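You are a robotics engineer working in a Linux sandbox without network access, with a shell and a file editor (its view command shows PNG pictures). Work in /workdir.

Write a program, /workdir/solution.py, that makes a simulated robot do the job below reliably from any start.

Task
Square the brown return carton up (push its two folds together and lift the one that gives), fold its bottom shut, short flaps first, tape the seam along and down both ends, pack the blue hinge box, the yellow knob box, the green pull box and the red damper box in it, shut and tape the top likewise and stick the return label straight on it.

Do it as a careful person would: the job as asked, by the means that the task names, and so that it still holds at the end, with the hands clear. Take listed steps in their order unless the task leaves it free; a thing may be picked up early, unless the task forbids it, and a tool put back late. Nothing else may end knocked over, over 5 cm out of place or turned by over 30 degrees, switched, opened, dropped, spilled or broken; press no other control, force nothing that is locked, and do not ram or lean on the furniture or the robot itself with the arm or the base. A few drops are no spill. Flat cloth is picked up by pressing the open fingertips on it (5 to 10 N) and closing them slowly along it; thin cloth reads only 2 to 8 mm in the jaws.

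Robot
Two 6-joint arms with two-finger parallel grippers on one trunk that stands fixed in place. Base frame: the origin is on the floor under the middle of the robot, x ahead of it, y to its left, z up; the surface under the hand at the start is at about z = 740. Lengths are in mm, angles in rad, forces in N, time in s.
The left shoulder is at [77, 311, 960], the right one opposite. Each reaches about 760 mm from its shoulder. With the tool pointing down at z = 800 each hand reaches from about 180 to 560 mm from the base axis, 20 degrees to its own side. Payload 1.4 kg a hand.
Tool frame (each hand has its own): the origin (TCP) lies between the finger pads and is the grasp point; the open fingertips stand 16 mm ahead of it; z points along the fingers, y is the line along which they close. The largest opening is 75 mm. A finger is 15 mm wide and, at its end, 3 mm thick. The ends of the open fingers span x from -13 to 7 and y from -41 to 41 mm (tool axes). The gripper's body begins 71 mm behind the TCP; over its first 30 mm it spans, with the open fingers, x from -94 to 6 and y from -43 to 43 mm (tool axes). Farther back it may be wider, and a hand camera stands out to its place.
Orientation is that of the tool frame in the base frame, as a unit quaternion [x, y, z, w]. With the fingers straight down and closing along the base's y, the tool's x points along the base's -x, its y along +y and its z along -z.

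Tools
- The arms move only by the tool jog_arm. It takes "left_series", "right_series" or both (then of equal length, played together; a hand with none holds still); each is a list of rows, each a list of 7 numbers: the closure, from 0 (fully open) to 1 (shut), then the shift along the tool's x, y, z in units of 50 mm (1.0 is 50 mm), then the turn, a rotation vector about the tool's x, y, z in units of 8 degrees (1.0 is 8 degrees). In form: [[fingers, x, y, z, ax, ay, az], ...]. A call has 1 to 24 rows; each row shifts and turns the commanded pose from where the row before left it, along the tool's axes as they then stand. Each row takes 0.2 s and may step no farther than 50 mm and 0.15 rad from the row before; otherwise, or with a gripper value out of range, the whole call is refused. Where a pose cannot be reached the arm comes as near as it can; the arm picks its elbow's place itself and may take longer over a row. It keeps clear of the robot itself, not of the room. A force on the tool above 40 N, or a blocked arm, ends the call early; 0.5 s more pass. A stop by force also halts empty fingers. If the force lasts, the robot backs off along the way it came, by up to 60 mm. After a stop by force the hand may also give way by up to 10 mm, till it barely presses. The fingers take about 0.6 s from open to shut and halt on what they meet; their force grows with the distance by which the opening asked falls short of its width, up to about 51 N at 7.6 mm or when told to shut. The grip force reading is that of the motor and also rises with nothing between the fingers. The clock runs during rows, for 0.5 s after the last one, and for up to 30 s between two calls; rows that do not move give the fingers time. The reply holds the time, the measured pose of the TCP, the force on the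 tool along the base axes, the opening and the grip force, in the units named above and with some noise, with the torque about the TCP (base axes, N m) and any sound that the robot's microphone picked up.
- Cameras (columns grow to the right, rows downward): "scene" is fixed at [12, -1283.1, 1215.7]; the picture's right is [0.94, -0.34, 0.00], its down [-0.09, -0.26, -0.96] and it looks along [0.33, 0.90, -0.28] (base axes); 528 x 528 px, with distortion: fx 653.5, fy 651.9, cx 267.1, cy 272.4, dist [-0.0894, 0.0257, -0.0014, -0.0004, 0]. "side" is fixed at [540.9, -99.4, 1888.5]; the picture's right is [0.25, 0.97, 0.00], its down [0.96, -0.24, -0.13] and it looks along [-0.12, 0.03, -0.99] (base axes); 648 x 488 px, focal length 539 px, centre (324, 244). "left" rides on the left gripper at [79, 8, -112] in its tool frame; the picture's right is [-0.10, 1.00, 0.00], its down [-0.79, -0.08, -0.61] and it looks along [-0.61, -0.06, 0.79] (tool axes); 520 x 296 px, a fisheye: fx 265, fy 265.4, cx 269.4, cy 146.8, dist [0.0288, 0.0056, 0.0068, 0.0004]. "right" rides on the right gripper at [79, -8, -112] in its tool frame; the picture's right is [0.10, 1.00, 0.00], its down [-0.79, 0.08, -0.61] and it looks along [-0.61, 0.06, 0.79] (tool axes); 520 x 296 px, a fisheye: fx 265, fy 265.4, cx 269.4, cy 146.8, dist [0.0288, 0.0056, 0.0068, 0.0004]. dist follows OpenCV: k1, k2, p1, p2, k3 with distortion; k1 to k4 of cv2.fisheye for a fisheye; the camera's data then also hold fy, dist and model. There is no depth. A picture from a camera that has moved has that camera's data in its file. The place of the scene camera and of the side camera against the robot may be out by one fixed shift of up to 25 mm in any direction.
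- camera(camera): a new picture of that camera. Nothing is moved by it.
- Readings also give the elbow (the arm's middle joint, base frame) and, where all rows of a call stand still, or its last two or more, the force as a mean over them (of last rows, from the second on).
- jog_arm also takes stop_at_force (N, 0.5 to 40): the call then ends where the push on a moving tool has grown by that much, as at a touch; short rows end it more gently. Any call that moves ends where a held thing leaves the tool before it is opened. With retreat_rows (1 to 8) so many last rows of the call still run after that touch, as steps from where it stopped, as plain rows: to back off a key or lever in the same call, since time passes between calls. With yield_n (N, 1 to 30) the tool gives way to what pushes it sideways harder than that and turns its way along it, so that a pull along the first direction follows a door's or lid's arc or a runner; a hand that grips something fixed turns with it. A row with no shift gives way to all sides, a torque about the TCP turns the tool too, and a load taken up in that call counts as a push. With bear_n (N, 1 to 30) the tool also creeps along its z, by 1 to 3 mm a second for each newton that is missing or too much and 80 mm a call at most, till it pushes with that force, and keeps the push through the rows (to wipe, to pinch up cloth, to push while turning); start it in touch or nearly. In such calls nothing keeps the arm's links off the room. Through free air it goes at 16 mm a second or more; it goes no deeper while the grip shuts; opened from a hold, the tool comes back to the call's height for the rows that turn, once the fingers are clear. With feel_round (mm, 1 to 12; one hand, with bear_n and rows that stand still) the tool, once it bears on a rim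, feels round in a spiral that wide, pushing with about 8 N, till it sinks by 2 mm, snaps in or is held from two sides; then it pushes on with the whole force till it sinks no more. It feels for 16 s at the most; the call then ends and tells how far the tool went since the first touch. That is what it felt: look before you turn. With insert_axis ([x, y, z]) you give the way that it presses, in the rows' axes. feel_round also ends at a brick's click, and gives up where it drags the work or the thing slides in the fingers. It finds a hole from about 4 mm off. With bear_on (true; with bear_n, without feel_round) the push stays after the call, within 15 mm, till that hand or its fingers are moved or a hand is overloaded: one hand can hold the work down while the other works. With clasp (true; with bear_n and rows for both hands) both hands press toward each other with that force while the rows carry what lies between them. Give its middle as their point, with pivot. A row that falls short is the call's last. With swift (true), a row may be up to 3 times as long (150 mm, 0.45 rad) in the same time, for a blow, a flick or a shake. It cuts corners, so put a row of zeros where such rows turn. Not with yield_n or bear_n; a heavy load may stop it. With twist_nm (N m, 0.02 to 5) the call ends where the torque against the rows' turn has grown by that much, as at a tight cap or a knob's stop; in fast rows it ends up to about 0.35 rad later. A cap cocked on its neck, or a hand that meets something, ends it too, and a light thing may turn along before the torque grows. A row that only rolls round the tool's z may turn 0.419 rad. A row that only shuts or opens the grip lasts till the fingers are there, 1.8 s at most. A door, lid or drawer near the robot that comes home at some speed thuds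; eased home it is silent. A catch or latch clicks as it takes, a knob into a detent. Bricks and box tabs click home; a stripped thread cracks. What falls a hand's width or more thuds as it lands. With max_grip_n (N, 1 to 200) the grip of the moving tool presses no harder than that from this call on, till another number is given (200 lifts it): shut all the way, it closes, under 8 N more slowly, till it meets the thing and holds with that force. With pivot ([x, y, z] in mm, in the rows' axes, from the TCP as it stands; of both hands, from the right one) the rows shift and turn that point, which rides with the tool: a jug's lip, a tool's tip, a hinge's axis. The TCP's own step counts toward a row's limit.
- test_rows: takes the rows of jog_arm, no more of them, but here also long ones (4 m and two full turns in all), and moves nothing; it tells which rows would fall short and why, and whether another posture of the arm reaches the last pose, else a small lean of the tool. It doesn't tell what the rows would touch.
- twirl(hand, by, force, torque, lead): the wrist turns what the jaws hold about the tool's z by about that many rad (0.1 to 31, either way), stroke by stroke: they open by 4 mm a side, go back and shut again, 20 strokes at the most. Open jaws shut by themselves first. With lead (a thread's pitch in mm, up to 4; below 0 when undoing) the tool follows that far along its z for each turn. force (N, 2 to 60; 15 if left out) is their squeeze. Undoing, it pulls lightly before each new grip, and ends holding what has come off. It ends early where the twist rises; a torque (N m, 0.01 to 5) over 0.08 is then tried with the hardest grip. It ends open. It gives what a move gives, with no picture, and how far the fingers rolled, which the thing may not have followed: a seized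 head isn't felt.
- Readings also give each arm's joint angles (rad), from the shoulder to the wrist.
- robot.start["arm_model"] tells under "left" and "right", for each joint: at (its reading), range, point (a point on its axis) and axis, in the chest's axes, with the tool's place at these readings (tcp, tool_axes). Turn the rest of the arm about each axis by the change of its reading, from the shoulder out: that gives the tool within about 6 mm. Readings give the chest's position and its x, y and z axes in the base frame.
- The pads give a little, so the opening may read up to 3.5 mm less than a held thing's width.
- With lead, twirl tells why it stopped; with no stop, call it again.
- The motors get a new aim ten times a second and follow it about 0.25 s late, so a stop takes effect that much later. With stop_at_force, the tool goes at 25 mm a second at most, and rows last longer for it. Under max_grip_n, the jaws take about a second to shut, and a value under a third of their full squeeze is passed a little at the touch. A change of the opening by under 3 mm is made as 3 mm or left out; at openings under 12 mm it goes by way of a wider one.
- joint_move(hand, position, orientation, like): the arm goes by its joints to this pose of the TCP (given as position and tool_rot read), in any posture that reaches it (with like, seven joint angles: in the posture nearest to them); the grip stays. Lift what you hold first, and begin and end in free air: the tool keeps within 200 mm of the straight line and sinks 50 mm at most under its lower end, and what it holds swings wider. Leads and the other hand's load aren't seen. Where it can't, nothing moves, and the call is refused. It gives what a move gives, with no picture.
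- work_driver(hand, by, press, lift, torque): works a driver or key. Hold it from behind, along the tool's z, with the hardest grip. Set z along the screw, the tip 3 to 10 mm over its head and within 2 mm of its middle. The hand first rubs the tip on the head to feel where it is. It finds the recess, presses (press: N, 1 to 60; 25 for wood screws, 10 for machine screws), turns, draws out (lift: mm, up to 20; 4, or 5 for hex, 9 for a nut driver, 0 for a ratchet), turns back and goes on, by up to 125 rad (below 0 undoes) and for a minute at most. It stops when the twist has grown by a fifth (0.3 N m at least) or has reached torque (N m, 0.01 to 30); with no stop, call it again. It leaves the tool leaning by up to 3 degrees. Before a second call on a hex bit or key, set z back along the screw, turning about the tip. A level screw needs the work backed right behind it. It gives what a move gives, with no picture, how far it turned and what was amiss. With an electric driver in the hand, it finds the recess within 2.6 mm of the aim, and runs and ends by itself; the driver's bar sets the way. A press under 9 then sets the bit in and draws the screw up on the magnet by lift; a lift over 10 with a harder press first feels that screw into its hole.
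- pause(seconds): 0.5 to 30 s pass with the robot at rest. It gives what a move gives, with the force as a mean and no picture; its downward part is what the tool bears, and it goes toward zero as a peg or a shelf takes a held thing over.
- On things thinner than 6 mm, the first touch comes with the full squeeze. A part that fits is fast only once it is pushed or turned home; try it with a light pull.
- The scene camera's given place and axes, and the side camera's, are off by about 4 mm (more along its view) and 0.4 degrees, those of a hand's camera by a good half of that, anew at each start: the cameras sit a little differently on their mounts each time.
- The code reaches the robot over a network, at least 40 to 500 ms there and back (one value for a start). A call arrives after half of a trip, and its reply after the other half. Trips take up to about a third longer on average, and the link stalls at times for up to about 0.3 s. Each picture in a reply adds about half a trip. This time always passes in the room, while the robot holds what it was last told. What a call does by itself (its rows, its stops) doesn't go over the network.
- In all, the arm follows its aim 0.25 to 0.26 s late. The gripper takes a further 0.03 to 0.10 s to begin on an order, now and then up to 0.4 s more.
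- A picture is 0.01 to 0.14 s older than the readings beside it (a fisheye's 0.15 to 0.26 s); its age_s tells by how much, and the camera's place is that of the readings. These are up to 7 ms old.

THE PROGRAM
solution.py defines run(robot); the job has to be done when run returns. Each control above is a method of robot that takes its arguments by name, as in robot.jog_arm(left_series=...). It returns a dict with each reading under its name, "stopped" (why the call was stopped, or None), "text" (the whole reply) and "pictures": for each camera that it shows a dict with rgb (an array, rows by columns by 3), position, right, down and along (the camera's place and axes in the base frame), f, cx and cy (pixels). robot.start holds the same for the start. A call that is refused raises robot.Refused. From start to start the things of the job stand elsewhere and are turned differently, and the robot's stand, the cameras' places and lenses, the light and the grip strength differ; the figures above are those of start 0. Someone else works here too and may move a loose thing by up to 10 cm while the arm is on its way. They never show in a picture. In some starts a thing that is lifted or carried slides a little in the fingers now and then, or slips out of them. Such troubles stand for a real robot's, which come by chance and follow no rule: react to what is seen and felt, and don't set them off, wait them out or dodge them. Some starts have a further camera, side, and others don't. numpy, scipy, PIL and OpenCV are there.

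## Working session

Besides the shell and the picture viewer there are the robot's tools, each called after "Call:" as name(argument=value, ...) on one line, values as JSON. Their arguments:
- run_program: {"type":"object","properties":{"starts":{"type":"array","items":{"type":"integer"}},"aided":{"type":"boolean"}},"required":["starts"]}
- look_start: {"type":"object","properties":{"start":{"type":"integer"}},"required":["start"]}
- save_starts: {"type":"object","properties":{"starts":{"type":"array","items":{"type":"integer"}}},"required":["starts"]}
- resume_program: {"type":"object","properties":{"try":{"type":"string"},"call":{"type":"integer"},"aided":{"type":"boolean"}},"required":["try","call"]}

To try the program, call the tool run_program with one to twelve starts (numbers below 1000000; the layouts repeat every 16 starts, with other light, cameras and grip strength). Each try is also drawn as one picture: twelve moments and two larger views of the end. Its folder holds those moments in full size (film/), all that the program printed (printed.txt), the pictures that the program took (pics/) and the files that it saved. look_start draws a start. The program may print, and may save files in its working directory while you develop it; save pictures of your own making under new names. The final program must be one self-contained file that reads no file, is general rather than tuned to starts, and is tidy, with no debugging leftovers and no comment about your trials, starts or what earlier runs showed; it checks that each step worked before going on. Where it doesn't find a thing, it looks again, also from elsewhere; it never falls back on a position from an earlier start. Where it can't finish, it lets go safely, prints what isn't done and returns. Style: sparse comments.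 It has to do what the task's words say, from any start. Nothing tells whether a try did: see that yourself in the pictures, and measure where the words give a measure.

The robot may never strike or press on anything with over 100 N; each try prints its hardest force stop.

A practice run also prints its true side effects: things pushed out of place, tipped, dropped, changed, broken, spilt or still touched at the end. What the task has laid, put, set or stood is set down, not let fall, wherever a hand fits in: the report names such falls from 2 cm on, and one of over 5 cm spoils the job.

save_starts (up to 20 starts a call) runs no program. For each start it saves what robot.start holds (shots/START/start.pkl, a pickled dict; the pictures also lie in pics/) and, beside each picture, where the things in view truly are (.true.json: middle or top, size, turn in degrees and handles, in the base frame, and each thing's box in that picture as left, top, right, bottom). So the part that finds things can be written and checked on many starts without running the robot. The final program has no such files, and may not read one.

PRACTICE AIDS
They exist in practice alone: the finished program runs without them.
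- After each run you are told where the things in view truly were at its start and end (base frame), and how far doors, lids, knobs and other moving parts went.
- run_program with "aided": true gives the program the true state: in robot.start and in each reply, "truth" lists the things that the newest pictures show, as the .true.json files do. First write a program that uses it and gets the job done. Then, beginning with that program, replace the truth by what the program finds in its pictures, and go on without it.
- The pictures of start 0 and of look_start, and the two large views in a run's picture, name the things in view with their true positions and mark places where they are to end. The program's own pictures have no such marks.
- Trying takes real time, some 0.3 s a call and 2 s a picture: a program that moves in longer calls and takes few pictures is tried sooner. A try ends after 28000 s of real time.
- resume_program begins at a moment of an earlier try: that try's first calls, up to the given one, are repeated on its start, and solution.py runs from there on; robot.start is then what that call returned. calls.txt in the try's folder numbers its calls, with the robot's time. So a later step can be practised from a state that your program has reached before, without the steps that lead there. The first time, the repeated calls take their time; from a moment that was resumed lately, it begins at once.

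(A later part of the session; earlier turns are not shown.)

```bash
cd /workdir && cat src/h_job.py
```

```text
# ---------------------------------------------------------------- the job

LOW_TIP, PIN_TIP = vec(0, -39, 16), vec(0, -3, 15)
SLOTS = {'green': (-31, 12, 7), 'blue': (29, 12, 7), 'red': (-31, 12, 37), 'yellow': (29, 12, 45)}
LEG, END = 58, HALF_L + ROLLER_RADIUS
ALOFT = Aim(vec(330, 560, 1150), down(35, 50))
TAPE_SPOTS = [place(433, y, TABLE, yaw) for y, yaw in ((-85, 5), (-75, 6), (-65, 7), (-55, 7.5))]
PACK_SPOT = place(412, 30, TABLE, 7)


class Job(Eyes):
    stance = gun_home = None
    labelled, pin_height = False, 5

    def press(self, arm, aim, force):
        """Comes down on aim and tells the height at which it bears."""
        self.go(arm, aim, aim.push(-force * Z), step=4)
        return arm.pose(aim.at)[2]

    # laying the flat carton ready

    def flat_room(self, poses, *skip, beside=0):
        """The room round the flat carton at each x, y and yaw of its middle, with some more beside its left fold."""
        face = vec(*product(np.linspace(-186 - beside, 186, 13), np.linspace(-127, 127, 8), [6]))
        points = np.array([place(x, y, TABLE, yaw)(face) for x, y, yaw in poses])
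        return np.min([distance(points, block).min(1) for block in self.blocks('carton', *skip)]
                      + [self.inside_table(points.mean(1)) - 80], 0)

    def flat_merit(self, pose, *skip):
        """Above 0 where the carton can be squared; larger is better."""
        x, y, yaw = pose
        middle = place(x, y, TABLE, yaw)
        flat = Place(middle(-75, 0, 0), middle.R)
        merit = min(520 - x, y + 60, 150 - y, 2 * (15 - abs(yaw + 90)), self.flat_room(vec(pose), *skip, beside=50)[0] + 6,
                    self.inside_table(flat(0, -127, 0)) - 20)
        if merit < -15:
            return merit - 100
        return min(merit, self.ease(self.right, [self.lifter(flat, 0, 0).by(30 * flat.R[:, 0])], 0, ['carton', 'table', *skip]) + 5,
                   self.ease(self.left, [self.pin(flat, -142, 0), self.pin(flat, -119, 0, 25)], 1, ['carton', 'table', *skip]))

    def drag(self, start, end):
        """Slides the flat carton with a fingertip of each hand pressed on it."""
        spots = [place(x, y, TABLE + 9, yaw) for x, y, yaw in ramp(start, start, end, step=(8, 8, 3))]

        def touches(arm, x, y, swing, some=slice(None)):
            lean = np.interp(max(norm((spot(x, y, 0) - arm.base)[:2]) for spot in (spots[0], spots[-1])), (420, 660), (0, 45))
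            return [Aim(spot(x, y, 0), down(heading(spot(x, y, 0) - arm.base) + swing * arm.sign, lean), vec(4, 0, 16))
                    for spot in spots[some]]

        def rate(option):
            paths = {arm: touches(arm, sign * option[0], sign * option[1], option[2], slice(None, None, max(len(spots) // 3, 1)))
                     for arm, sign in zip(self.arms, (1, -1))}
            uncrossed = min(a.point[1] - b.point[1] for a, b in zip(*paths.values()))
            return min(uncrossed, *[self.ease(arm, [a], 1, ['carton', 'table'], [b]) for arm in self.arms
                                    for a, b in zip(paths[arm], paths[self.other(arm)])])

        x, y, swing = choose(product((-150, 150, -110, 110, -60, 60), (0, 80, -80, 100), (0, -30)), rate, 25, 5, 'to slide the carton')
        paths = {arm: touches(arm, sign * x, sign * y, swing) for arm, sign in zip(self.arms, (1, -1))}
        self.rest(self.right)
        for arm, path in paths.items():
            self.travel(arm, path[0].by(40 * Z), 1)
        self.move({arm: [path[0].by(4 * Z), path[0].push(-5 * Z)] for arm, path in paths.items()}, step=12)
        self.move({arm: [b.push(2.5 * unit(b.point - a.point) - 5 * Z) for a, b in zip(path, path[1:])] for arm, path in paths.items()})
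        self.note('drag', I(start), I(end), x, y, swing); self.st('dragged', *self.arms)
        self.move({arm: [path[-1].push(-5 * Z), path[-1], path[-1].by(50 * Z)] for arm, path in paths.items()}, step=15)

    def lay_ready(self):
        """Slides the flat carton to where both hands can work on it."""
        for tries in range(8):
            flat = self.find('carton', *self.arms)
            now = vec(*flat(75, 0, 0)[:2], wrap(flat.yaw + 90) - 90)
            if self.flat_merit(now) > -2 * tries:
                return
            goals = sorted(product(range(425, 510, 10), range(-40, 145, 10), range(-99, -80, 3)),
                           key=lambda goal: norm(goal - now) + 4 * abs(goal[2] + 90))
            goal = choose(goals, self.flat_merit, 15, -np.inf, 'to square the carton')
            if self.flat_merit(goal) < 5:
                goal = choose(sorted(goals, key=lambda goal: goal[1]), lambda goal: self.flat_merit(goal, *BOXES), 12, 0,
                              'to square the carton')
                self.make_room(place(*goal[:2], TABLE, goal[2]).block((-250, -145, 0), (200, 145, 1)))
            nodes = np.vstack([now, goal, (now + goal) / 2 + self.random.uniform(-1, 1, (150, 3)) * (90, 120, abs(now - goal)[2] / 2 + 5)])
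            for skip in ((), BOXES):
                need = min(8, *self.flat_room(nodes[:2], *skip)) - 3
                path = shortest(nodes, vec(.1, .1, .35), lambda poses: self.flat_room(poses, *skip) > need)
                if path is not None:
                    break
            else:
                raise Trouble('there is no way to slide the carton')
            self.drag(now, now + (path[1] - now) * min(1, 45 / (abs(path[1] - now)[2] + 1)))
        raise Trouble('the flat carton does not slide into place')

    # squaring

    @staticmethod
    def pin(flat, y, z, lean=0):
        return Aim(flat(0, y, z), flat.R @ turn(Y, -lean) @ down(0, 0, 35), PIN_TIP)

    @staticmethod
    def lifter(flat, angle, off=3, force=2):
        wall = Place(flat(110, -105, 0), flat.R @ turn(Y, -angle))
        return Aim(wall(np.interp(angle, (0, 50), (140, 128)), 0, -off), flat.R @ down(90, 0, 42), LOW_TIP,
                   force * wall.R[:, 2] - max(cos(angle), 0) * flat.R[:, 0])

    def pin_flat(self, flat):
        """Sets the left fingertips on the ledge of the lower bottom flap."""
        left = self.left
        self.travel(left, self.pin(flat, -142, 40), 1)
        self.check_stayed('carton', *self.arms)
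        self.go(left, self.pin(flat, -142, 10), step=15)
        floor = self.press(left, self.pin(flat, -142, 0), 2) - TABLE
        pressed = self.press(left, self.pin(flat, -142, 0), 8)
        z = floor + self.pin_height
        self.go(left, self.pin(flat, -142, 0), self.pin(flat, -142, z + 4), self.pin(flat, -136, z), step=3)
        self.settle(left)
        self.go(left, self.pin(flat, -119, z), step=3)
        self.note('pin free', left.pose(PIN_TIP)[2] - TABLE - floor)
        ledge = self.press(left, self.pin(flat, -119, floor + 3), 8) - pressed
        self.note('ledge', ledge)
        if abs(ledge - 3) > 1.8:
            self.pin_height += 1.2 * np.sign(3 - ledge)
            self.go(left, self.pin(flat, -119, z), self.pin(flat, -142, 70), step=12)
            raise Miss('the ledge was missed')

    def square(self):
        left, right = self.arms
        self.lay_ready()
        flat = self.places['carton']
        under = self.lifter(flat, 0, 0, 0).push(NONE).by(4 * flat.R[:, 1])
        outside = under.by(26 * flat.R[:, 0])
        self.travel(right, outside.by(60 * Z), 0)
        self.pin_flat(flat)
        self.go(right, outside.by(12 * Z), step=20)
        floor = self.press(right, outside, 2) - TABLE
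        self.go(right, outside.by((floor + 5) * Z), outside.by((floor + 1.5) * Z), step=3)
        self.settle(right)
        self.go(right, under.by((floor + 1.5) * Z), step=4)
        self.note('floor', floor); self.st('under', right)
        flat = Place(flat(0, 4, floor), flat.R)
        self.go(right, *[self.lifter(flat, a) for a in range(4, 105, 5)], step=8)
        held = left.aim.about(PIN_TIP + 6 * X)
        leaning = held._replace(R=turn(flat.R[:, 1], -25) @ held.R)
        self.go(left, leaning, swing=4)
        self.go(right, *[self.lifter(flat, a, force=3) for a in range(110, 136, 5)], step=12)
        self.tell()
        self.wait(20)
        self.go(right, *[self.lifter(flat, a, 8, 0) for a in range(135, 60, -10)], self.lifter(flat, 55, 25, 0), step=15)
        loose = leaning.push(NONE)
        self.go(left, loose, loose.by(5 * Z), loose.by(flat.R @ vec(0, -25, 20)), step=12)
        self.carton_lies(place(*flat.p, flat.yaw + 90), LEGS)
        self.find_carton(Stance(LEGS, True))

    # turning the carton over

    def pinch_flap(self, length, spot):
        """Pinches the lying carton's upper flap; gives the arm and its way to tip the carton onto spot."""
        lying = self.carton
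        first, last = lying((length + FLAP) / 2, 0, 0), spot(-HALF_W, 0, 0)

        def lifting(pitch, arm, slant, y):
            part, aside, lift, bend = (np.interp(pitch, (0, 20, 35, 45, 70, 80, 90), column) for column in (
                (0, .18, .4, .55, 1, 1, 1), (0, 0, 0, .1, 1, 1, 1), (0, 0, 20, 35, 35, 12, 0), (15, 8, 5, 5, 5, 0, 0)))
            R = turn(Z, lying.yaw + aside * wrap(spot.yaw - lying.yaw)) @ turn(Y, pitch)
            edge = first + lying.R @ ((last - first) @ lying.R * (part, aside, 0)) + lift * Z
            hinge = Place(edge + R @ vec(-length, y * arm.sign, 155), R @ turn(Y, bend))
            return Aim(hinge(28 - FLAP, 0, 0), hinge.R @ turn(Z, -slant * arm.sign) @ frame(X, arm.sign * Y))

        def way(grip):
            return [lifting(0, *grip).back(70).by(-15 * Z)] + [lifting(pitch, *grip) for pitch in range(0, 91, 5)]

        grip = choose(product(self.arms[::-1], (35, 45, 25, 55), (20, 40)), lambda grip: self.ease(grip[0], way(grip), 1, ['carton']),
                      15, -8, 'to stand the carton up')
        arm, aims = grip[0], way(grip)
        self.rest(self.other(arm))
        self.travel(arm, aims[0], .2)
        self.go(arm, aims[1].by(-12 * Z), aims[1], step=10)
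        self.grip(arm, 1)
        self.st('pinched', arm)
        return arm, aims

    def stand_up(self, length, spot):
        arm, aims = self.pinch_flap(length, spot)
        stances = Stance(length), Stance(length, True)
        try:
            if arm.opening < 1.5:
                raise Miss('the flap was missed')
            arm.laden = True
            self.go(arm, *aims[2:], step=14, swing=5)
            arm.laden = False
            self.grip(arm, .5)
            self.go(arm, arm.tipped(aims[-1].back(72).by(8 * Z), 22), step=14)
            self.carton_stands(spot, length, FLAP)
        except Miss:
            self.note('MISS carton')
            arm.laden = False
            self.grip(arm, .2)
            self.go(arm, arm.aim.back(70), step=14)
            self.carton_lies(place(*(arm.pose(TIP)[:2] + (length / 2, 0)), TABLE, self.carton.yaw), length)
            self.room['carton'].append(self.carton.block((-120, -130, 0), (120, 130, length + FLAP)))
        self.find_carton(*stances)

    def clamp(self, middle, spot, gap, force, load=NONE):
        """Aims for a fingertip of each hand on the carton's two short walls."""
        return {arm: Aim(middle + spot.R[:, 1] * arm.sign * (HALF_L + gap), down(np.clip(spot.yaw, -10, 10), 12, -50 * arm.sign),
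                         vec(6, -3 * arm.sign, 15), load - spot.R[:, 1] * arm.sign * force) for arm in self.arms}

    def carry(self, clamps, step):
        self.move({arm: [clamp[arm] for clamp in clamps] for arm in self.arms}, step=step)

    def close_in(self, middle, spot, force):
        for arm, aim in self.clamp(middle, spot, 35, 0).items():
            self.travel(arm, aim, 1)
        self.carry([self.clamp(middle, spot, 4, 0), self.clamp(middle, spot, 0, force)], 8)

    def tip_over(self):
        """Clamps the carton between two fingertips and lets it swing over its far edge, away from the robot."""
        self.find_carton(Stance(LEGS, *SHUT))
        spot = self.carton
        edge = choose(range(385, 300, -10), lambda x: distance(
            spot([(x - spot.p[0] + BASE + FLAP, y, 0) for y in (-HALF_L, HALF_L)]), self.room['card'][0]).min(),
            15, -np.inf, 'to tip the carton') - spot.p[0]

        def middle(x, tilt):
            return spot(x * X + turn(Y, tilt) @ vec(-HALF_W - 48, 0, 145))

        self.close_in(middle(HALF_W, 0), spot, 7)
        self.st('clamp', *self.arms)
        self.carry([self.clamp(middle(HALF_W, tilt), spot, 0, 7) for tilt in (2, 4, 7, 10, 14, 18, 22)]
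                   + [self.clamp(middle(edge, 22), spot, 0, 7)], 14)
        self.carry([self.clamp(middle(edge, tilt), spot, 0, 7, -.8 * Z) for tilt in range(24, 91, 3)], 12)
        self.carry([self.clamp(middle(edge, 90), spot, gap, 0) for gap in (0, 35)], 12)
        self.carton_lies(Place(spot(edge + (BASE + FLAP) / 2, 0, 0), spot.R), BASE)
        self.find_carton(Stance(BASE, True), Stance(LEGS, *SHUT))

    def shift(self, goal, height):
        """Slides the standing carton between two fingertips."""
        start, z, drag = self.carton, (100 if height == LEGS else 82), (.3 if height == LEGS else 1.3)
        self.close_in(start(0, 0, z), start, 5)
        spots = [place(x, y, TABLE, yaw) for x, y, yaw in ramp(*[(*s.p[:2], s.yaw) for s in (start, goal)], step=(10, 10, 1.5))]
        self.carry([self.clamp(spot(0, 0, z), spot, 0, 5, drag * unit(goal.p - start.p)) for spot in spots], 12)
        self.follow({arm: [aim] * 4 for arm, aim in self.clamp(goal(0, 0, z), goal, 0, 5).items()}, free=True, most=3)
        self.st('shifted', *self.arms)
        self.carry([self.clamp(goal(0, 0, z), goal, gap, 0) for gap in (0, 35)], 12)
        self.carton_stands(goal, height, 2 * self.room['carton'][0][1][2] - height)

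    def stand_at(self, goal, height, slack=1, suits=lambda spot: True):
        """Sees to it that the carton stands close to goal."""
        for _ in range(4):
            off = np.r_[goal.local(self.carton.p)[:2], self.carton.yaw - goal.yaw]
            self.note('off', off)
            if (np.abs(off) < slack * vec(12, 15, 2.5)).all() and suits(self.carton):
                break
            self.shift(goal, height)
            self.find_carton(Stance(height, False, [self.shorts.mean()], [self.longs.mean()]))

    # flaps

    def fold_short(self, height):
        """Bends the short flaps far enough in for them to stay level; the left one may meet the contents."""
        self.stand_at(self.tape_spot, height, 1.5)
        rim, most = self.rim(height), {self.left: 152 if height == LEGS else 100, self.right: 152}

        def pusher(arm, angle, off=0, force=0):
            hinge = flap(rim, LEFT if arm is self.left else RIGHT, angle)
            lean, early = np.interp(angle, (0, 100, 150), (50, 35, 26)), np.interp(angle, (25, 95), (1, 0))
            R = rim.R @ turn(Y, -30 * early) @ down(-90 * arm.sign, lean) @ turn(Z, -90 * early * arm.sign)
            return Aim(hinge(CARD + off + 2 * cos(angle), 0, 60), R, TIP, -force * hinge.R[:, 0])

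        for arm in self.arms:
            self.travel(arm, pusher(arm, 0, 45), 1)
        self.move({arm: [pusher(arm, 0, 8)] for arm in self.arms}, step=15)
        self.move({arm: [pusher(arm, min(a, most[arm]), 0, np.interp(a, (0, 20, 130, 150), (0, 3, 3, 5)))
                         for a in range(0, 153, 8)] for arm in self.arms}, step=12)
        self.st('short', *self.arms); self.tell()
        self.wait(25)
        self.move({arm: [pusher(arm, min(a, most[arm]), off) for a, off in ((140, 2), (110, 8), (95, 12), (95, 50))]
                   for arm in self.arms}, step=14)
        self.move({arm: [arm.tipped(arm.aim.by(50 * arm.sign * rim.R[:, 1] + 55 * Z), 10)] for arm in self.arms})
        self.tell()
        self.find_carton(Stance(height, shorts=(90, 60, 0)))

    def long_pusher(self, arm, height, angle, y, off=0, force=0):
        hinge = flap(self.rim(height), FAR if arm is self.left else NEAR, angle)
        R = self.carton.R @ turn(Y, -5 if arm is self.left else 0) @ down(-90 * arm.sign, 45)
        return Aim(hinge(CARD + off + 4 * cos(angle), y, 58), R, TIP, -force * hinge.R[:, 0])

    def crease_long(self, height):
        """Folds the near flap and bends the far one in; each hand in turn keeps the carton in place."""
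        left, right = self.arms
        rim = self.rim(height)

        def pinch(angle, moment=0):
            hinge = flap(rim, FAR, angle)
            return Aim(hinge(CARD / 2, 78, 48), hinge.R @ down(-90, 55), torque=-moment * rim.R[:, 1])

        astride = Aim(rim(HALF_W - 12, 66, -1), rim.R @ down(-90, 50), vec(6, 0, 16))
        self.travel(left, left.tipped(astride.by(rim.R @ vec(7, 20, 100)), 12), .5)
        self.travel(right, self.long_pusher(right, height, 0, -45, 45), 1)
        self.go(left, astride.by(rim.R @ vec(7, 12, 40)), astride.by(7 * rim.R[:, 0]).push(-1.5 * Z), step=12)
        left.closure = 1 - 26 / OPENING
        self.move({left: [astride.push(-1.5 * Z)], right: [self.long_pusher(right, height, 0, -45, 2)]}, step=10)
        self.follow({left: [astride] * 4})
        self.st('astride', *self.arms); self.tell()
        angles = range(0, 91, 5)
        force = {a: np.interp(a, (0, 10, 30, 60), (0, 7, 7, 5)) for a in angles}
        self.follow({left: [astride.push(-force[a] * cos(a) * rim.R[:, 0]) for a in angles],
                     right: [self.long_pusher(right, height, a, np.interp(a, (50, 90), (-45, -10)), 0, force[a]) for a in angles]},
                    gain=.5)
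        self.st('near', *self.arms); self.tell()
        self.move({left: [astride], right: [self.long_pusher(right, height, 90, -10, 0, 14)]})
        self.go(left, pinch(0), step=12)
        self.grip(left, 1)
        self.go(left, *[pinch(a, min(.45, a * .04)) for a in range(0, 71, 10)], step=8, swing=4)
        self.tell()
        self.go(left, pinch(55, .25), pinch(36), step=8, swing=4)
        self.grip(left, .7)
        self.st('rolled', left); self.tell()
        self.go(left, pinch(36).back(25).by(rim.R @ vec(0, 10, 45)), step=15)
        left.closure = 1
        self.go(left, left.tipped(self.long_pusher(left, height, 30, 65, 25).by(25 * Z), 18), self.long_pusher(left, height, 30, 45, 15))

    def fold_long(self, height):
        """Presses the long flaps down for long enough that they stay well bent."""
        left, right = self.arms
        self.stand_at(self.tape_spot, height, 1.5)
        if self.longs.min() < 20:
            self.crease_long(height)
        else:
            self.travel(right, self.long_pusher(right, height, 30, -10, 25), 1)
            self.travel(left, self.long_pusher(left, height, 30, 45, 25), 1)
            self.go(right, *[self.long_pusher(right, height, a, -10, 0, max(a - 48, 0) / 3) for a in range(30, 91, 10)], step=8)
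        self.go(left, *[self.long_pusher(left, height, a, 45, 0, np.clip((a - 40) / 4, 0, 9)) for a in range(30, 91, 10)], step=8)
        self.st('far', *self.arms); self.tell()
        self.wait(10)
        self.move({arm: [self.long_pusher(arm, height, a, y, off) for a, off in ((90, 0), (75, 0), (60, 3), (40, 25))]
                   for arm, y in ((left, 45), (right, -10))}, step=12)
        self.move({arm: [arm.tipped(arm.aim.back(50), 12)] for arm in self.arms})
        self.carton_stands(self.carton, height, 55)
        self.tell()
        self.find_carton(Stance(height, False, (90,), (52, 33, 0)))
```

```bash
cd /workdir && cat src/j_pack.py; cat src/e_things.py
```

```text
    # packing

    def box_grips(self, name, box):
        """Ways to grip the box across its width, the plainest first, each as the tool's place in the box's frame."""
        length, width, height = BOXES[name]
        options = sorted(product((0, 10, 20, 30, 40, 48), (0, -8, 8), (0, .5)), key=lambda option: np.abs(option) @ (1, 4, 15))
        for (lean, side, off), flip in product(options, (0, 180)):
            R = turn(Z, flip)
            tip = R @ vec(-off * (length / 2 - 18), 0, max(height / 2 - 20, 9 + abs(side) / 2 - height / 2))
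            yield Aim(box(tip), box.R @ R @ down(0, lean, side), TIP), max(1 - (width + 24) / OPENING, 0), lean == side == off == 0

    def box_room(self, name, box, *skip):
        """How freely the box would lie there."""
        length, width, _ = BOXES[name]
        spine = box(np.outer((-1, 0, 1), X) * (length - width + 10) / 2)
        return min(self.inside_table(spine).min(), *[distance(spine, b).min() for b in self.blocks(name, *skip)]) - width / 2

    def take_box(self, name, box, aim, closure):
        """Grips and lifts the box; tells where it sits in the hand."""
        left, size = self.left, BOXES[name]
        self.travel(left, aim.by(45 * Z).back(10), closure)
        seen = self.check_stayed(name, left)
        box, aim = seen, aim.carried(box, seen)
        self.go(left, aim.by(16 * Z).back(14), step=15)
        self.settle(left)
        self.st('over', left)
        self.go(left, aim, step=10)
        self.st('down', left)
        self.grip(left, 1, 14)
        self.st('box', left)
        if abs(left.opening - size[1]) > 12:
            raise Miss(f'the {name} box was missed')
        hand = left.pose
        held = Place(hand.local(box.p), hand.R.T @ box.R)
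        balls = [(*held(x, 0, 0), size[1] / 2) for x in np.linspace(-1, 1, 4) * (size[0] - size[1] + 10) / 2]
        left.hold(1.2, held.p, balls)
        self.put_back = partial(self.lay_box, name, box, aim)
        del self.room[name]
        self.go(left, aim.by(45 * Z), step=12)
        return held

    def release_box(self, size):
        self.left.hold()
        self.grip(self.left, max(1 - (size[1] + 8) / OPENING, 0))

    def lay_box(self, name, box, aim):
        left = self.left
        self.travel(left, aim.by(40 * Z), pace=.7)
        self.go(left, aim.by(-1 * Z), step=8)
        self.release_box(BOXES[name])
        self.go(left, aim.by(45 * Z).back(10), step=15)
        self.enter(name, box)

    def bring_near(self, name, box, aim, closure):
        """Moves the box to where the hand can take it from straight above."""
        left, size = self.left, BOXES[name]
        tool = Place(box.local(aim.point), box.R.T @ aim.R)

        def grip_at(spot):
            return Aim(spot(tool.p), spot.R @ tool.R, TIP)

        def rate(spot):
            aims = [grip_at(spot), Aim(spot(0, 0, size[2] / 2 - 20), down(heading(-grip_at(spot).R[:, 0])), TIP)]
            room = self.box_room(name, spot) - 12
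            return room - 100 if room < 0 else min(room, self.ease(left, aims, closure, [name, 'table']))

        ahead = 180 * (tool.R[0, 0] > 0)
        spots = [Place(left.base * (1, 1, 0) + turn(Z, a) @ vec(r, 0, box.p[2]), turn(Z, a + ahead))
                 for r, a in product(range(280, 470, 20), range(-40, 80, 5))]
        spot = choose(sorted(spots, key=lambda s: norm(s.p - box.p)), rate, 15, 0, f'to set the {name} box down')
        self.take_box(name, box, aim, closure)
        self.lay_box(name, spot, grip_at(spot))

    def rake(self, name, box):
        """Hooks the fingertips over the box's far edge and draws it nearer."""
        left, size = self.left, BOXES[name]
        bearing = heading(box.p - left.base)
        slant = wrap(box.yaw + 90 - bearing, 180)
        across, toward = turn(Z, bearing + slant) @ X, turn(Z, bearing + slant / 2) @ -X

        def stroke(way, lean, part):
            hook = Aim(box.p + across * (size[1] / 2 + 14) + Z * (size[2] / 2 - 14 / np.tan(rad(lean))),
                       down(bearing + part * slant, lean), vec(7, 0, 16))
            drawn = hook.by(toward * way)._replace(R=down(bearing + part * slant, max(lean - way / 5, 45)))
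            return [hook.by(25 * Z + 25 * toward), hook.by(12 * Z), hook.push(-2 * Z), drawn.push(-2 * Z), drawn.by(40 * Z)]

        def rate(option):
            room = self.box_room(name, Place(box.p + toward * option[0], box.R), 'work')
            return min(room + 5, self.ease(left, stroke(*option), .6, [name, 'work'], tips=False))

        aims = stroke(*choose(product((100, 70, 40), (45, 50, 55, 60, 64), (1, .5, 0)), rate, 3, -6, f'to draw the {name} box nearer'))
        self.note('rake', round(norm(aims[3].point - aims[2].point)), I(aims[0].R[:, 2] * 100))
        self.travel(left, aims[0], .6)
        self.go(left, aims[1], step=10)
        self.settle(left)
        self.go(left, *aims[2:], step=9)

    def put_in(self, name, held, slot):
        left, size = self.left, BOXES[name]
        spot = self.carton
        R = spot.R @ turn(Y, -6 * np.sign(slot[0])) @ turn(X, 1) @ turn(Z, -90 if held.R[0, 0] < 0 else 90) @ held.R.T

        def over(z):
            return left.tipped(Aim(spot(*slot[:2], z + size[2] / 2), R, held.p), np.interp(z, (120, 200), (0, 10)))

        self.travel(left, over(BASE + FLAP + 35), pace=.7)
        try:
            self.go(left, over(BASE + FLAP - 20), step=15)
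            self.settle(left)
            self.go(left, over(120), over(slot[2] + 25), step=14)
            self.settle(left)
            self.go(left, over(slot[2] + 1), step=6)
        except Miss:
            self.note('MISS over the carton')
            self.resync(left)
        self.st('in', left); self.tell(name)
        self.release_box(size)
        self.go(left, over(120), step=20)
        inside = self.box_inside(name, self.look(left))
        self.go(left, over(BASE + FLAP + 35), step=20)
        self.tell(name)
        if not inside:
            raise Miss(f'the {name} box is not in the carton')

    def get_ready(self, name):
        """Turns and moves the box until it is out of the way and can be taken from above; gives that grip."""
        left = self.left
        for _ in range(7):
            box = self.find(name, left)
            grip = next((g for g in self.box_grips(name, box) if left.reach(g[0], g[0].by(45 * Z)) > 2
                         and self.ease(left, [g[0]], g[1], [name, 'table', 'work']) > 0), None)
            self.note(name, I(box.p), round(box.yaw), grip and (I(grip[0].R[:, 2] * 100), grip[2]))
            if grip is None:
                self.rake(name, box)
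            elif grip[2] and not self.in_the_way(name):
                return box, grip[0], grip[1]
            else:
                self.bring_near(name, box, *grip[:2])
        raise Trouble(f'the {name} box cannot be got hold of')

    def in_the_way(self, name):
        length, width, _ = BOXES[name]
        spine = self.places[name](np.outer((-1, 0, 1), X) * (length - width + 10) / 2)
        return any(distance(spine, block).min() < width / 2 + 10 for block in self.room.get('work', ()))

    def make_room(self, block, every=False):
        """Takes the boxes out of block, the nearest first."""
        self.rest(self.right)
        self.room['work'] = [block]
        try:
            for name in sorted(BOXES, key=lambda name: norm(self.places[name].p - self.left.base)):
                if every or self.in_the_way(name):
                    self.handle(self.left, name, lambda: self.get_ready(name))
        finally:
            del self.room['work']

    def pack(self, name):
        self.stand_at(PACK_SPOT, BASE, 2.5)
        self.rest(self.right)
        if name in self.room:
            self.handle(self.left, name, lambda: self.put_in(name, self.take_box(name, *self.get_ready(name)), SLOTS[name]))
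        self.find_carton(Stance(BASE))



# ---------------------------------------------------------------- the things

CARD, FLAP, WALL = 3.5, 76, 101
HALF_W, HALF_L, LEGS, BASE = 78.5, 113.5, FLAP + WALL, WALL + CARD
BOXES = {'green': vec(125, 40, 30), 'blue': vec(100, 55, 38), 'red': vec(70, 45, 28), 'yellow': vec(75, 50, 38)}
FAR, LEFT, NEAR, RIGHT = 0, 90, 180, 270
ROLLER, ROLLER_RADIUS, GUN_WEIGHT, GUN_HEIGHT = vec(141, -50, 0), 12, 5.2, TABLE + 29
GUN_BALLS = vec(*[(x, -17, 0, 22) for x in (-135, -105, -75, -45, -20)], (37, 9, 0, 56), (95, -20, -3, 27),
                (118, -30, 0, 26), (141, -50, 0, 16))


def like(tone, weights):
    return lambda t: np.exp(-(t - tone) ** 2 @ vec(*weights))


def hue(u, v):
    def likeness(t):
        strength = np.clip(4 * (t[..., 1:] @ (u, v) - 1.5 * np.abs(t[..., 1:] @ (v, -u)) - .08), 0, 1)
        return strength * np.clip(2 * t[..., 0] + 3.2, 0, 1) ** 2
    return likeness


def disc(centre, radius):
    strip = plate((-radius * cos(15), -radius * sin(15), 0), 2 * radius * cos(15) * X, 2 * radius * sin(15) * Y)
    return np.array([place(*centre, yaw)(strip) for yaw in range(0, 180, 30)])


def border(size, width):
    return np.array([plate(s * size / 2, -s * size[i] * np.eye(3)[i], -s * width * np.eye(3)[1 - i])
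                     for i, s in product((0, 1), (-1, 1))])


# A thing's shape in its own frame, that frame's height, and how it shows on a map and at its edges.
Look = namedtuple('Look', 'plates z stamp level likeness contrast yaws tries')


def box_look(size, u, v):
    u, v = unit(vec(u, v))
    return Look(solid(-size / 2, size / 2), size[2] / 2, border(size, 4), size[2], hue(u, v), vec(0, u, v) * 5,
                range(0, 180, 15), 12)


FLAT = np.vstack([solid((-111, -123, 4), (35, 123, 9.5)), solid((45, -126.5, 8), (261, 126.5, 12)),
                  solid((-111, -126.5, 0), (110, 126.5, 3.5)), solid((110, -123, 2), (261, 123, 7))])
RED_PARTS = np.vstack([solid((-150, -26.7, -14), (-24, -8.4, 15.4)), disc((37, 9.2, 24), 37)])
LABEL_WHITE = plate((-38, -57, 0), 76 * X, 95.6 * Y)[None]
BROWN, ON_WOOD = like((-.32, .11, .2), (15, 150, 80)), vec(-2, 3, 3)
LOOKS = {'gun': Look(RED_PARTS, 29, RED_PARTS, 50, hue(.97, -.24), vec(0, 3, -3), range(0, 360, 5), 3),
         'carton': Look(FLAT, 0, FLAT[:12], 8, BROWN, ON_WOOD, range(0, 360, 3), 10),
         'feeder': Look(solid((-57.4, -49.2, 0), (59.4, 56.8, 73)), 0, border(vec(124, 124, 0), 18), 70,
                        lambda t: np.clip(-2 * t[..., 0] - 1.2, 0, 1) * (t[..., 1] < .05), vec(-1.5, -1, -1),
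                        range(-130, -45, 10), 9),
         'green': box_look(BOXES['green'], -1, .5), 'blue': box_look(BOXES['blue'], -.67, -.75),
         'red': box_look(BOXES['red'], 1, -.25), 'yellow': box_look(BOXES['yellow'], .03, 1.1)}


def flap(rim, side, angle):
    """The frame on a flap's hinge: x is its outward normal, z runs to its edge."""
    R = rim.R @ turn(Z, side)
    return Place(rim.p + R @ (vec(HALF_L - CARD, 0, -CARD) if side % 180 else vec(HALF_W - CARD, 0, 0)),
                 R @ turn(Y, -angle))


# How the squared carton may be found: the height to its upper hinges, and likely angles of the flaps there.
Stance = namedtuple('Stance', 'height lying shorts longs', defaults=(False, (0,), (0,)))
SHUT = False, (90,), (90,)


def shell(x, height, lying):
    """The squared carton's plates; x holds x, y, yaw, its shear and the angles of its upper flaps."""
    plates = [plate((-HALF_W, -HALF_L, 0), 2 * HALF_W * X, 2 * HALF_L * Y)] if height == BASE else []
    for side, angle in zip((FAR, LEFT, NEAR, RIGHT), x[4:]):
        out, half = (HALF_L, HALF_W) if side % 180 else (HALF_W, HALF_L)
        plates.append(place(0, 0, 0, side)(plate((out, -half, 0), 2 * half * Y, height * Z)))
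        plates.append(flap(place(0, 0, height), side, angle)(plate((CARD, 4 - half, 0), 2 * (half - 4) * Y, FLAP * Z)))
    plates = np.array(plates) @ vec([cos(x[3]), sin(x[3]), 0], Y, Z)
    if lying:
        plates = plates @ turn(Y, 90) + vec((height + FLAP) / 2, 0, HALF_W * cos(x[3]))
    return place(x[0], x[1], TABLE, x[2])(plates)


class GunGrip:
    """A grip on the handle of the lying gun, with the camera toward its nose or its tail."""

    def __init__(self, along, lean, to_nose):
        self.tool = Place(vec(along, -17, -7), down(180 * to_nose, lean))
        self.roller = self.tool.local(ROLLER)
        self.load = GUN_WEIGHT, self.tool.local(vec(-6, -10, 0)), np.c_[self.tool.local(GUN_BALLS[:, :3]), GUN_BALLS[:, 3]]

    def on(self, gun):
        return Aim(gun(self.tool.p), gun.R @ self.tool.R)

    def rolling(self, top, y, z, steep, facing=0, force=0):
        """The roller at y, z over the seam; it presses down, or to the right as facing grows."""
        R = top.R @ turn(Z, -90) @ turn(Y, steep) @ turn(X, 90) @ self.tool.R
        return Aim(top(0, y, z), R, self.roller, top.R @ vec(0, -sin(facing), -cos(facing)) * force)


TAPING = GunGrip(-56, 4, True)
```

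```bash
cd /workdir && cat src/g_eyes.py
```

```text
class Eyes(Rig):
    """Finds the things and keeps track of them."""

    doubted = NONE

    def rest(self, *arms):
        for arm in arms:
            aim = Aim(vec(270, 460 * arm.sign, 980), down(35 * arm.sign, 15))
            if norm(arm.pose.p - aim.point) > 30:
                self.travel(arm, aim)

    def look(self, arm):
        self.wait(.5)
        return View(arm, self.other(arm), self.call('camera', camera=arm.name)['pictures'][arm.name])

    def outlooks(self, arm, target, near, far, closure, steep=0):
        """Some comfortable aims from which the camera sees target, looking down at least so steeply."""
        aims = (arm.gaze(target, way, down(heading(target - arm.base) + yaw, lean, side))
                for way, yaw, lean, side in self.random.uniform((near, -75, -25, -35), (far, 75, 55, 35), (400, 4)))
        aims = (aim for aim in aims if -aim.R[2] @ unit(aim.at - arm.lens) > sin(steep))
        return list(islice((aim for aim in aims if self.ease(arm, [aim], closure, partner=None) > 20), 12))

    def tour(self, arm, aims, closure):
        views = []
        while aims:
            self.travel(arm, aims.pop(np.argmin([norm(arm.joints(aim) - arm.q) for aim in aims])), closure)
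            views.append(self.look(arm))
        return views

    def sweep(self, arm, rounds):
        """Views of the arm's side of the table, from postures that differ as much as they can."""
        aims, postures = [], [arm.q]
        for x, y in [*product((330, 520, 720), (-40, 250, 520))] * rounds:
            options = self.outlooks(arm, vec(x, y * arm.sign, TABLE + 30), 280, 480, 1)
            if options:
                aims.append(max(options, key=lambda aim: norm(arm.joints(aim) - postures, axis=1).min()))
                postures.append(arm.joints(aims[-1]))
        views = self.tour(arm, aims, 1)
        self.rest(arm)
        return views

    def circle(self, arm, target, count, near=260, far=380, steep=0):
        """Views of target from directions that differ as much as they can."""
        options = self.outlooks(arm, target, near, far, 0, steep)
        ways, picked = np.array([aim.R @ unit(aim.at - arm.lens) for aim in options]), []
        for _ in options[:count]:
            picked.append(cdist(ways, np.vstack([ways[picked], ways.mean(0)])).min(1).argmax())
        return self.tour(arm, [options[i] for i in picked], 0)

    def each(self, arms, gather):
        views = []
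        for arm in arms:
            if len(arms) > 1:
                self.rest(self.other(arm))
            views += gather(arm)
        return views

    def inside_table(self, points):
        return -distance(points * (1, 1, 0), self.table.block((-340, -600, -2000), (340, 600, 2000)))

    def blocks(self, *skip):
        return [block for name, blocks in self.room.items() if name not in ('table', 'robot', *skip) for block in blocks]

    def enter(self, name, spot):
        self.places[name] = spot
        if name in BOXES:
            corners = [(-BOXES[name] / 2, BOXES[name] / 2)]
        else:
            corners = {'carton': [((-112, -128, 0), (262, 128, 12))], 'feeder': [((-60, -84, 0), (60, 58, 77))],
                       'gun': [((-153, -29, -29), (-15, -5, 20)), ((-18, -46, -29), (92, 63, 29)),
                               ((92, -62, -29), (153, 0, 29))]}[name]
        self.room[name] = [spot.block(*pair) for pair in corners]

    def showing(self, views, name, middle):
        """The best views of the thing's middle, with what stands in front of it masked."""
        def shows(view):
            foot = view.eye.p * (1, 1, 0) + middle * Z
            view.hide([b for b in self.blocks(name, 'unseen', 'work') if distance(foot, b) < norm(foot - middle) - 30])
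            return view.sees(middle)

        views = sorted(views, key=lambda view: norm(view.eye.p - middle) ** 2 / max((view.eye.p - middle)[2], 1))
        return list(islice(filter(shows, views), 12)) or views

    def refine(self, views, name, starts, rise=1):
        """The thing's place near one of the starts, and how well it fits."""
        look = LOOKS[name]
        middle = vec(*starts[0][:2], TABLE + 20)
        x, quality = fit(self.showing(views, name, middle), lambda x: place(x[0], x[1], TABLE + look.z + x[3], x[2])(look.plates),
                         [(*start, 0) for start in starts], (15, 15, 10, rise), look.contrast)
        return place(x[0], x[1], TABLE + look.z + x[3] * (rise > 1), x[2]), quality

    def search(self, views, name, rise=1, odds=lambda points: 1):
        """Tries the likeliest places on the table's map, and more of them while none fits well."""
        look, found = LOOKS[name], []
        for view in views:
            view.hide(self.blocks(name, 'unseen', 'work') + self.room['robot'][:1])
        chart = mosaic(views, look.level, look.likeness) * (self.inside_table(GRID) > -20) * odds(GRID)
        for starts, score in islice(spotted(chart, look.stamp, look.yaws), 10):
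            spot, quality = self.refine(views, name, starts[:look.tries], rise)
            found.append((spot, quality * odds(spot.p) * (self.inside_table(spot.p) > 5), score))
            if len(found) > 2 and max(f[1] for f in found) > .45:
                break
        return max(found, key=lambda f: f[1] * f[2] ** .5)[:2]

    def judge(self, views, name, stray):
        """The thing's place, given that it has hardly strayed farther than that."""
        whiten(views)
        old = self.places[name]
        anew = self.search(views, name, odds=lambda points: 1 / (1 + (norm((points - old.p)[..., :2], axis=-1) / stray) ** 4))
        return max(anew, self.refine(views, name, [(*old.p[:2], old.yaw)]), key=lambda found: found[1])

    def find(self, name, *arms):
        """Looks at the thing from near by, and from farther round if it does not show."""
        look = LOOKS[name]
        middle = self.places[name]((look.plates.min((0, 1)) + look.plates.max((0, 1))) / 2)
        for stray, gather in ((220, lambda arm: self.circle(arm, middle, 4 // len(arms))),
                              (300, lambda arm: self.circle(arm, middle, 5, 380, 480)), (900, lambda arm: self.sweep(arm, 1))):
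            self.views = self.each(arms, gather)
            spot, quality = self.judge(self.views, name, stray)
            self.report(name, self.views, spot, quality)
            if quality > .4:
                self.enter(name, spot)
                return spot
        raise Trouble(f'the {name} is not to be seen')

    def check_stayed(self, name, *arms):
        """Checks in the hands' present pictures that the thing lies where it was found, unless that was found twice."""
        old, views = self.places[name], [self.look(arm) for arm in arms]
        spot, quality = self.refine(views, name, [(*old.p[:2], old.yaw)])
        self.report(name + ' hover', views, spot, quality)
        if quality > .4 and norm(spot.p - old.p) < 10:
            return spot
        if norm(old.p - self.doubted) > 6:
            self.doubted = old.p
            raise Miss(f'the {name} has moved')
        return old

    def handle(self, arm, name, work):
        """Does the work, and begins it anew whenever the thing is missed or slips away."""
        for _ in range(6):
            try:
                return work()
            except Miss as miss:
                self.note('MISS', miss)
                if name not in self.room:
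                    old = self.places[name]
                    self.enter(name, Place(vec(*arm.pose(arm.centre)[:2], old.p[2]), old.R))
                arm.hold()
                self.grip(arm, 0)
                self.go(arm, arm.aim.push(NONE).by(max(TABLE + 110 - arm.aim.point[2], 0) * Z), step=20)
        raise Trouble(f'the {name} cannot be kept in the hand')

    def find_card(self, points):
        """The instruction card is the plane that most of the high points lie in."""
        points = points[(points[:, 2] > TABLE + 85) & (self.inside_table(points) > -60)]
        for width in (60, 25, 12, 8):
            middle = np.median(points, 0)
            normal = np.linalg.eigh(np.cov(points.T))[1][:, 0]
            points = points[np.abs((points - middle) @ normal) < width]
        card = Place(middle, frame(normal * np.sign(normal[0]), Z))
        low, high = np.percentile(card.local(points), (.5, 99.5), axis=0)
        self.room['card'] = [card.block((low[0] - 130, low[1] - 40, -3), (high[0] + 25, high[1] + 40, 150))]

    def survey(self):
        """Calibrates the arms and finds everything on the table."""
        floor = place(0, 0, TABLE)
        self.room = {'robot': self.room['robot'], 'table': self.room['table'],
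                     'unseen': [floor.block((160, -900, 0), (1200, 900, 110)), floor.block((560, -900, 0), (1200, 900, 320))]}
        self.rest(self.right, self.left)
        views = self.sweep(self.left, 2) + self.sweep(self.right, 2)
        self.take_stock(views)
        self.dump("survey", views)

    def take_stock(self, views):
        points = calibrate(self.arms, views)
        whiten(views)
        wood = mosaic(views, 0, like(NONE, (30, 150, 150)))
        x, y, yaw = next(spotted(wood, plate((-340, -600, 0), 680 * X, 1200 * Y)[None], range(-15, 16)))[0][0]
        self.table, self.places, self.qualities = place(x, y, 0, yaw), {}, []
        low = np.mean([TABLE + LOOKS[name].z - self.search(views, name, 6)[0].p[2] for name in ('gun', 'carton')])
        self.level(views, place(0, 0, low))
        self.find_card(points + low * Z)
        for name in LOOKS:
            spot, quality = self.search(views, name, 3)
            self.qualities.append(quality)
            if quality < .35:
                raise Trouble(f'the {name} is not to be seen')
            self.enter(name, spot)
        feet = np.array([spot.p - LOOKS[name].z * Z for name, spot in self.places.items()])
        middle = feet.mean(0)
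        slope = np.linalg.lstsq(np.vstack([(feet - middle)[:, :2], 100 * np.eye(2)]), np.r_[(feet - middle)[:, 2], 0, 0], rcond=None)[0]
        R = spin(vec(-slope[1], slope[0], 0))
        self.level(views, Place(vec(*middle[:2], TABLE) - R @ middle, R))
        for name, spot in self.places.items():
            self.enter(name, self.refine(views, name, [(*spot.p[:2], spot.yaw)])[0])
        del self.room['unseen']

    def level(self, views, change):
        for view in views:
            view.eye = Place(change(view.eye.p), change.R @ view.eye.R)
        for arm in self.arms:
            arm.tune(np.r_[arm.faults[:16], rotvec(change.R @ arm.seat.R)[:2], change(arm.seat.p) - arm.base])
            arm.aim, arm.aim_q = Aim(*arm.pose), arm.q

    def carton_lies(self, lying, length):
        self.carton = lying
        half = (length + FLAP) / 2
        self.room['carton'] = [lying.block((-half, -HALF_L, 0), (half, HALF_L, 2 * HALF_W))]

    def carton_stands(self, spot, height, flaps):
        self.carton = spot
        self.room['carton'] = [spot.block((-HALF_W, -HALF_L, 0), (HALF_W, HALF_L, height + flaps))]

    def fit_shell(self, views, stance):
        """The squared carton's x, y, yaw, shear and flap angles, and how well they fit."""
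        old, (height, lying, shorts, longs) = self.carton, stance
        views = self.showing(views, 'carton', old(0, 0, 80 if lying else height - 40))

        def best(starts):
            return fit(views, lambda x: shell(x, height, lying), starts, (30, 30, 9, 4, 8, 8, 8, 8), ON_WOOD, creases=.6)

        for yaws in ((0,), (0, -18, 18, -36, 36)):
            x = best([(*old(x, y, 0)[:2], old.yaw + yaw, 0, *(longs[0], shorts[0]) * 2)
                      for x, y, yaw in product(range(-100, 101, 50), range(-100, 101, 50), yaws)])[0]
            x, quality = best([(*x[:4], *angles) for angles in product(longs, shorts, repeat=2)])
            if quality > .58:
                break
        return x, quality

    def find_carton(self, *stances):
        """Looks at the squared carton from both sides and takes the stance that fits best."""
        middle = self.carton(0, 0, 80 if stances[0].lying else stances[0].height - 40)
        for count, near, steep, enough in ((3, 370, 40, .52), (4, 400, 30, .48), (5, 320, 20, .44)):
            self.views = self.each(self.arms, lambda arm: self.circle(arm, middle, count, near, near + 110, steep))
            x, quality, stance = max(((*self.fit_shell(self.views, s), s) for s in stances), key=lambda found: found[1])
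            self.report_shell(self.views, x, quality, *stance)
            if quality > enough:
                break
        else:
            raise Trouble('the carton is not to be seen')
        self.stance, self.shear, self.longs, self.shorts = stance, x[3], x[4::2], x[5::2]
        if stance.lying:
            self.carton_lies(place(x[0], x[1], TABLE, x[2]), stance.height)
        else:
            self.carton_stands(place(x[0], x[1], TABLE, x[2]), stance.height, FLAP * cos(x[4:].min()) + 4)

    def rim(self, height):
        return Place(self.carton(0, 0, height), self.carton.R)

    def tape_shown(self, height):
        """The share of the seam and of either end on which the last views show tape."""
        top, shares = self.rim(height + CARD), []
        for normal, start, end in ((Z, -105 * Y, 105 * Y), *[(s * Y, vec(0, s * HALF_L, -10), vec(0, s * HALF_L, -36)) for s in (-1, 1)]):
            points = top(np.linspace(start, end, 20)[:, None] + np.outer((-58, -8, 8, 58), X))
            shown, covered = np.zeros((2, len(points)), bool)
            for view in self.views:
                tone, seen = view.sample(view.tone, view.project(points))
                orange, seen = tone @ (0, 1, 1), seen.all(1) & (unit(view.eye.p - points[:, 0]) @ top.R @ normal > .25)
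                shown |= seen
                covered |= seen & (orange[:, 1:3].min(1) - orange[:, ::3].mean(1) > .14)
            shares.append((covered | ~shown).mean())
        self.note('tape', I(100 * vec(*shares)))
        return min(shares)

    def box_inside(self, name, view):
        """Whether the box's colour shows in the carton; the brightest spots there count as white."""
        tone, seen = view.sample(view.tone, view.project(self.carton(np.stack(np.mgrid[-68:69, -104:105, 50:51], -1)[:, :, 0])))
        tone = tone[seen]
        area = LOOKS[name].likeness(tone - tone[tone[:, 0] >= np.percentile(tone[:, 0], 96)].mean(0)).sum()
        self.note('inside', name, round(area))
        return area > 230

    def find_label(self, views, spot, droop=0):
        """The label's middle and heading near spot, or None."""
        def shape(x):
            return Place(vec(x[0], x[1], x[3]), turn(Z, x[2]) @ turn(X, -x[4]) @ turn(Y, x[5]))(LABEL_WHITE)

        for view in views:
            view.hide([])
        x, quality = fit(views, shape, [(*spot.p[:2], spot.yaw, spot.p[2], droop, 0)],
                         (20, 20, 9, *((6, 6, 3) if droop else (1.5, .5, .5))), vec(2, -1, -2))
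        self.report_label(views, x, quality)
        return place(x[0], x[1], x[3], x[2]) if quality > .4 else None
```

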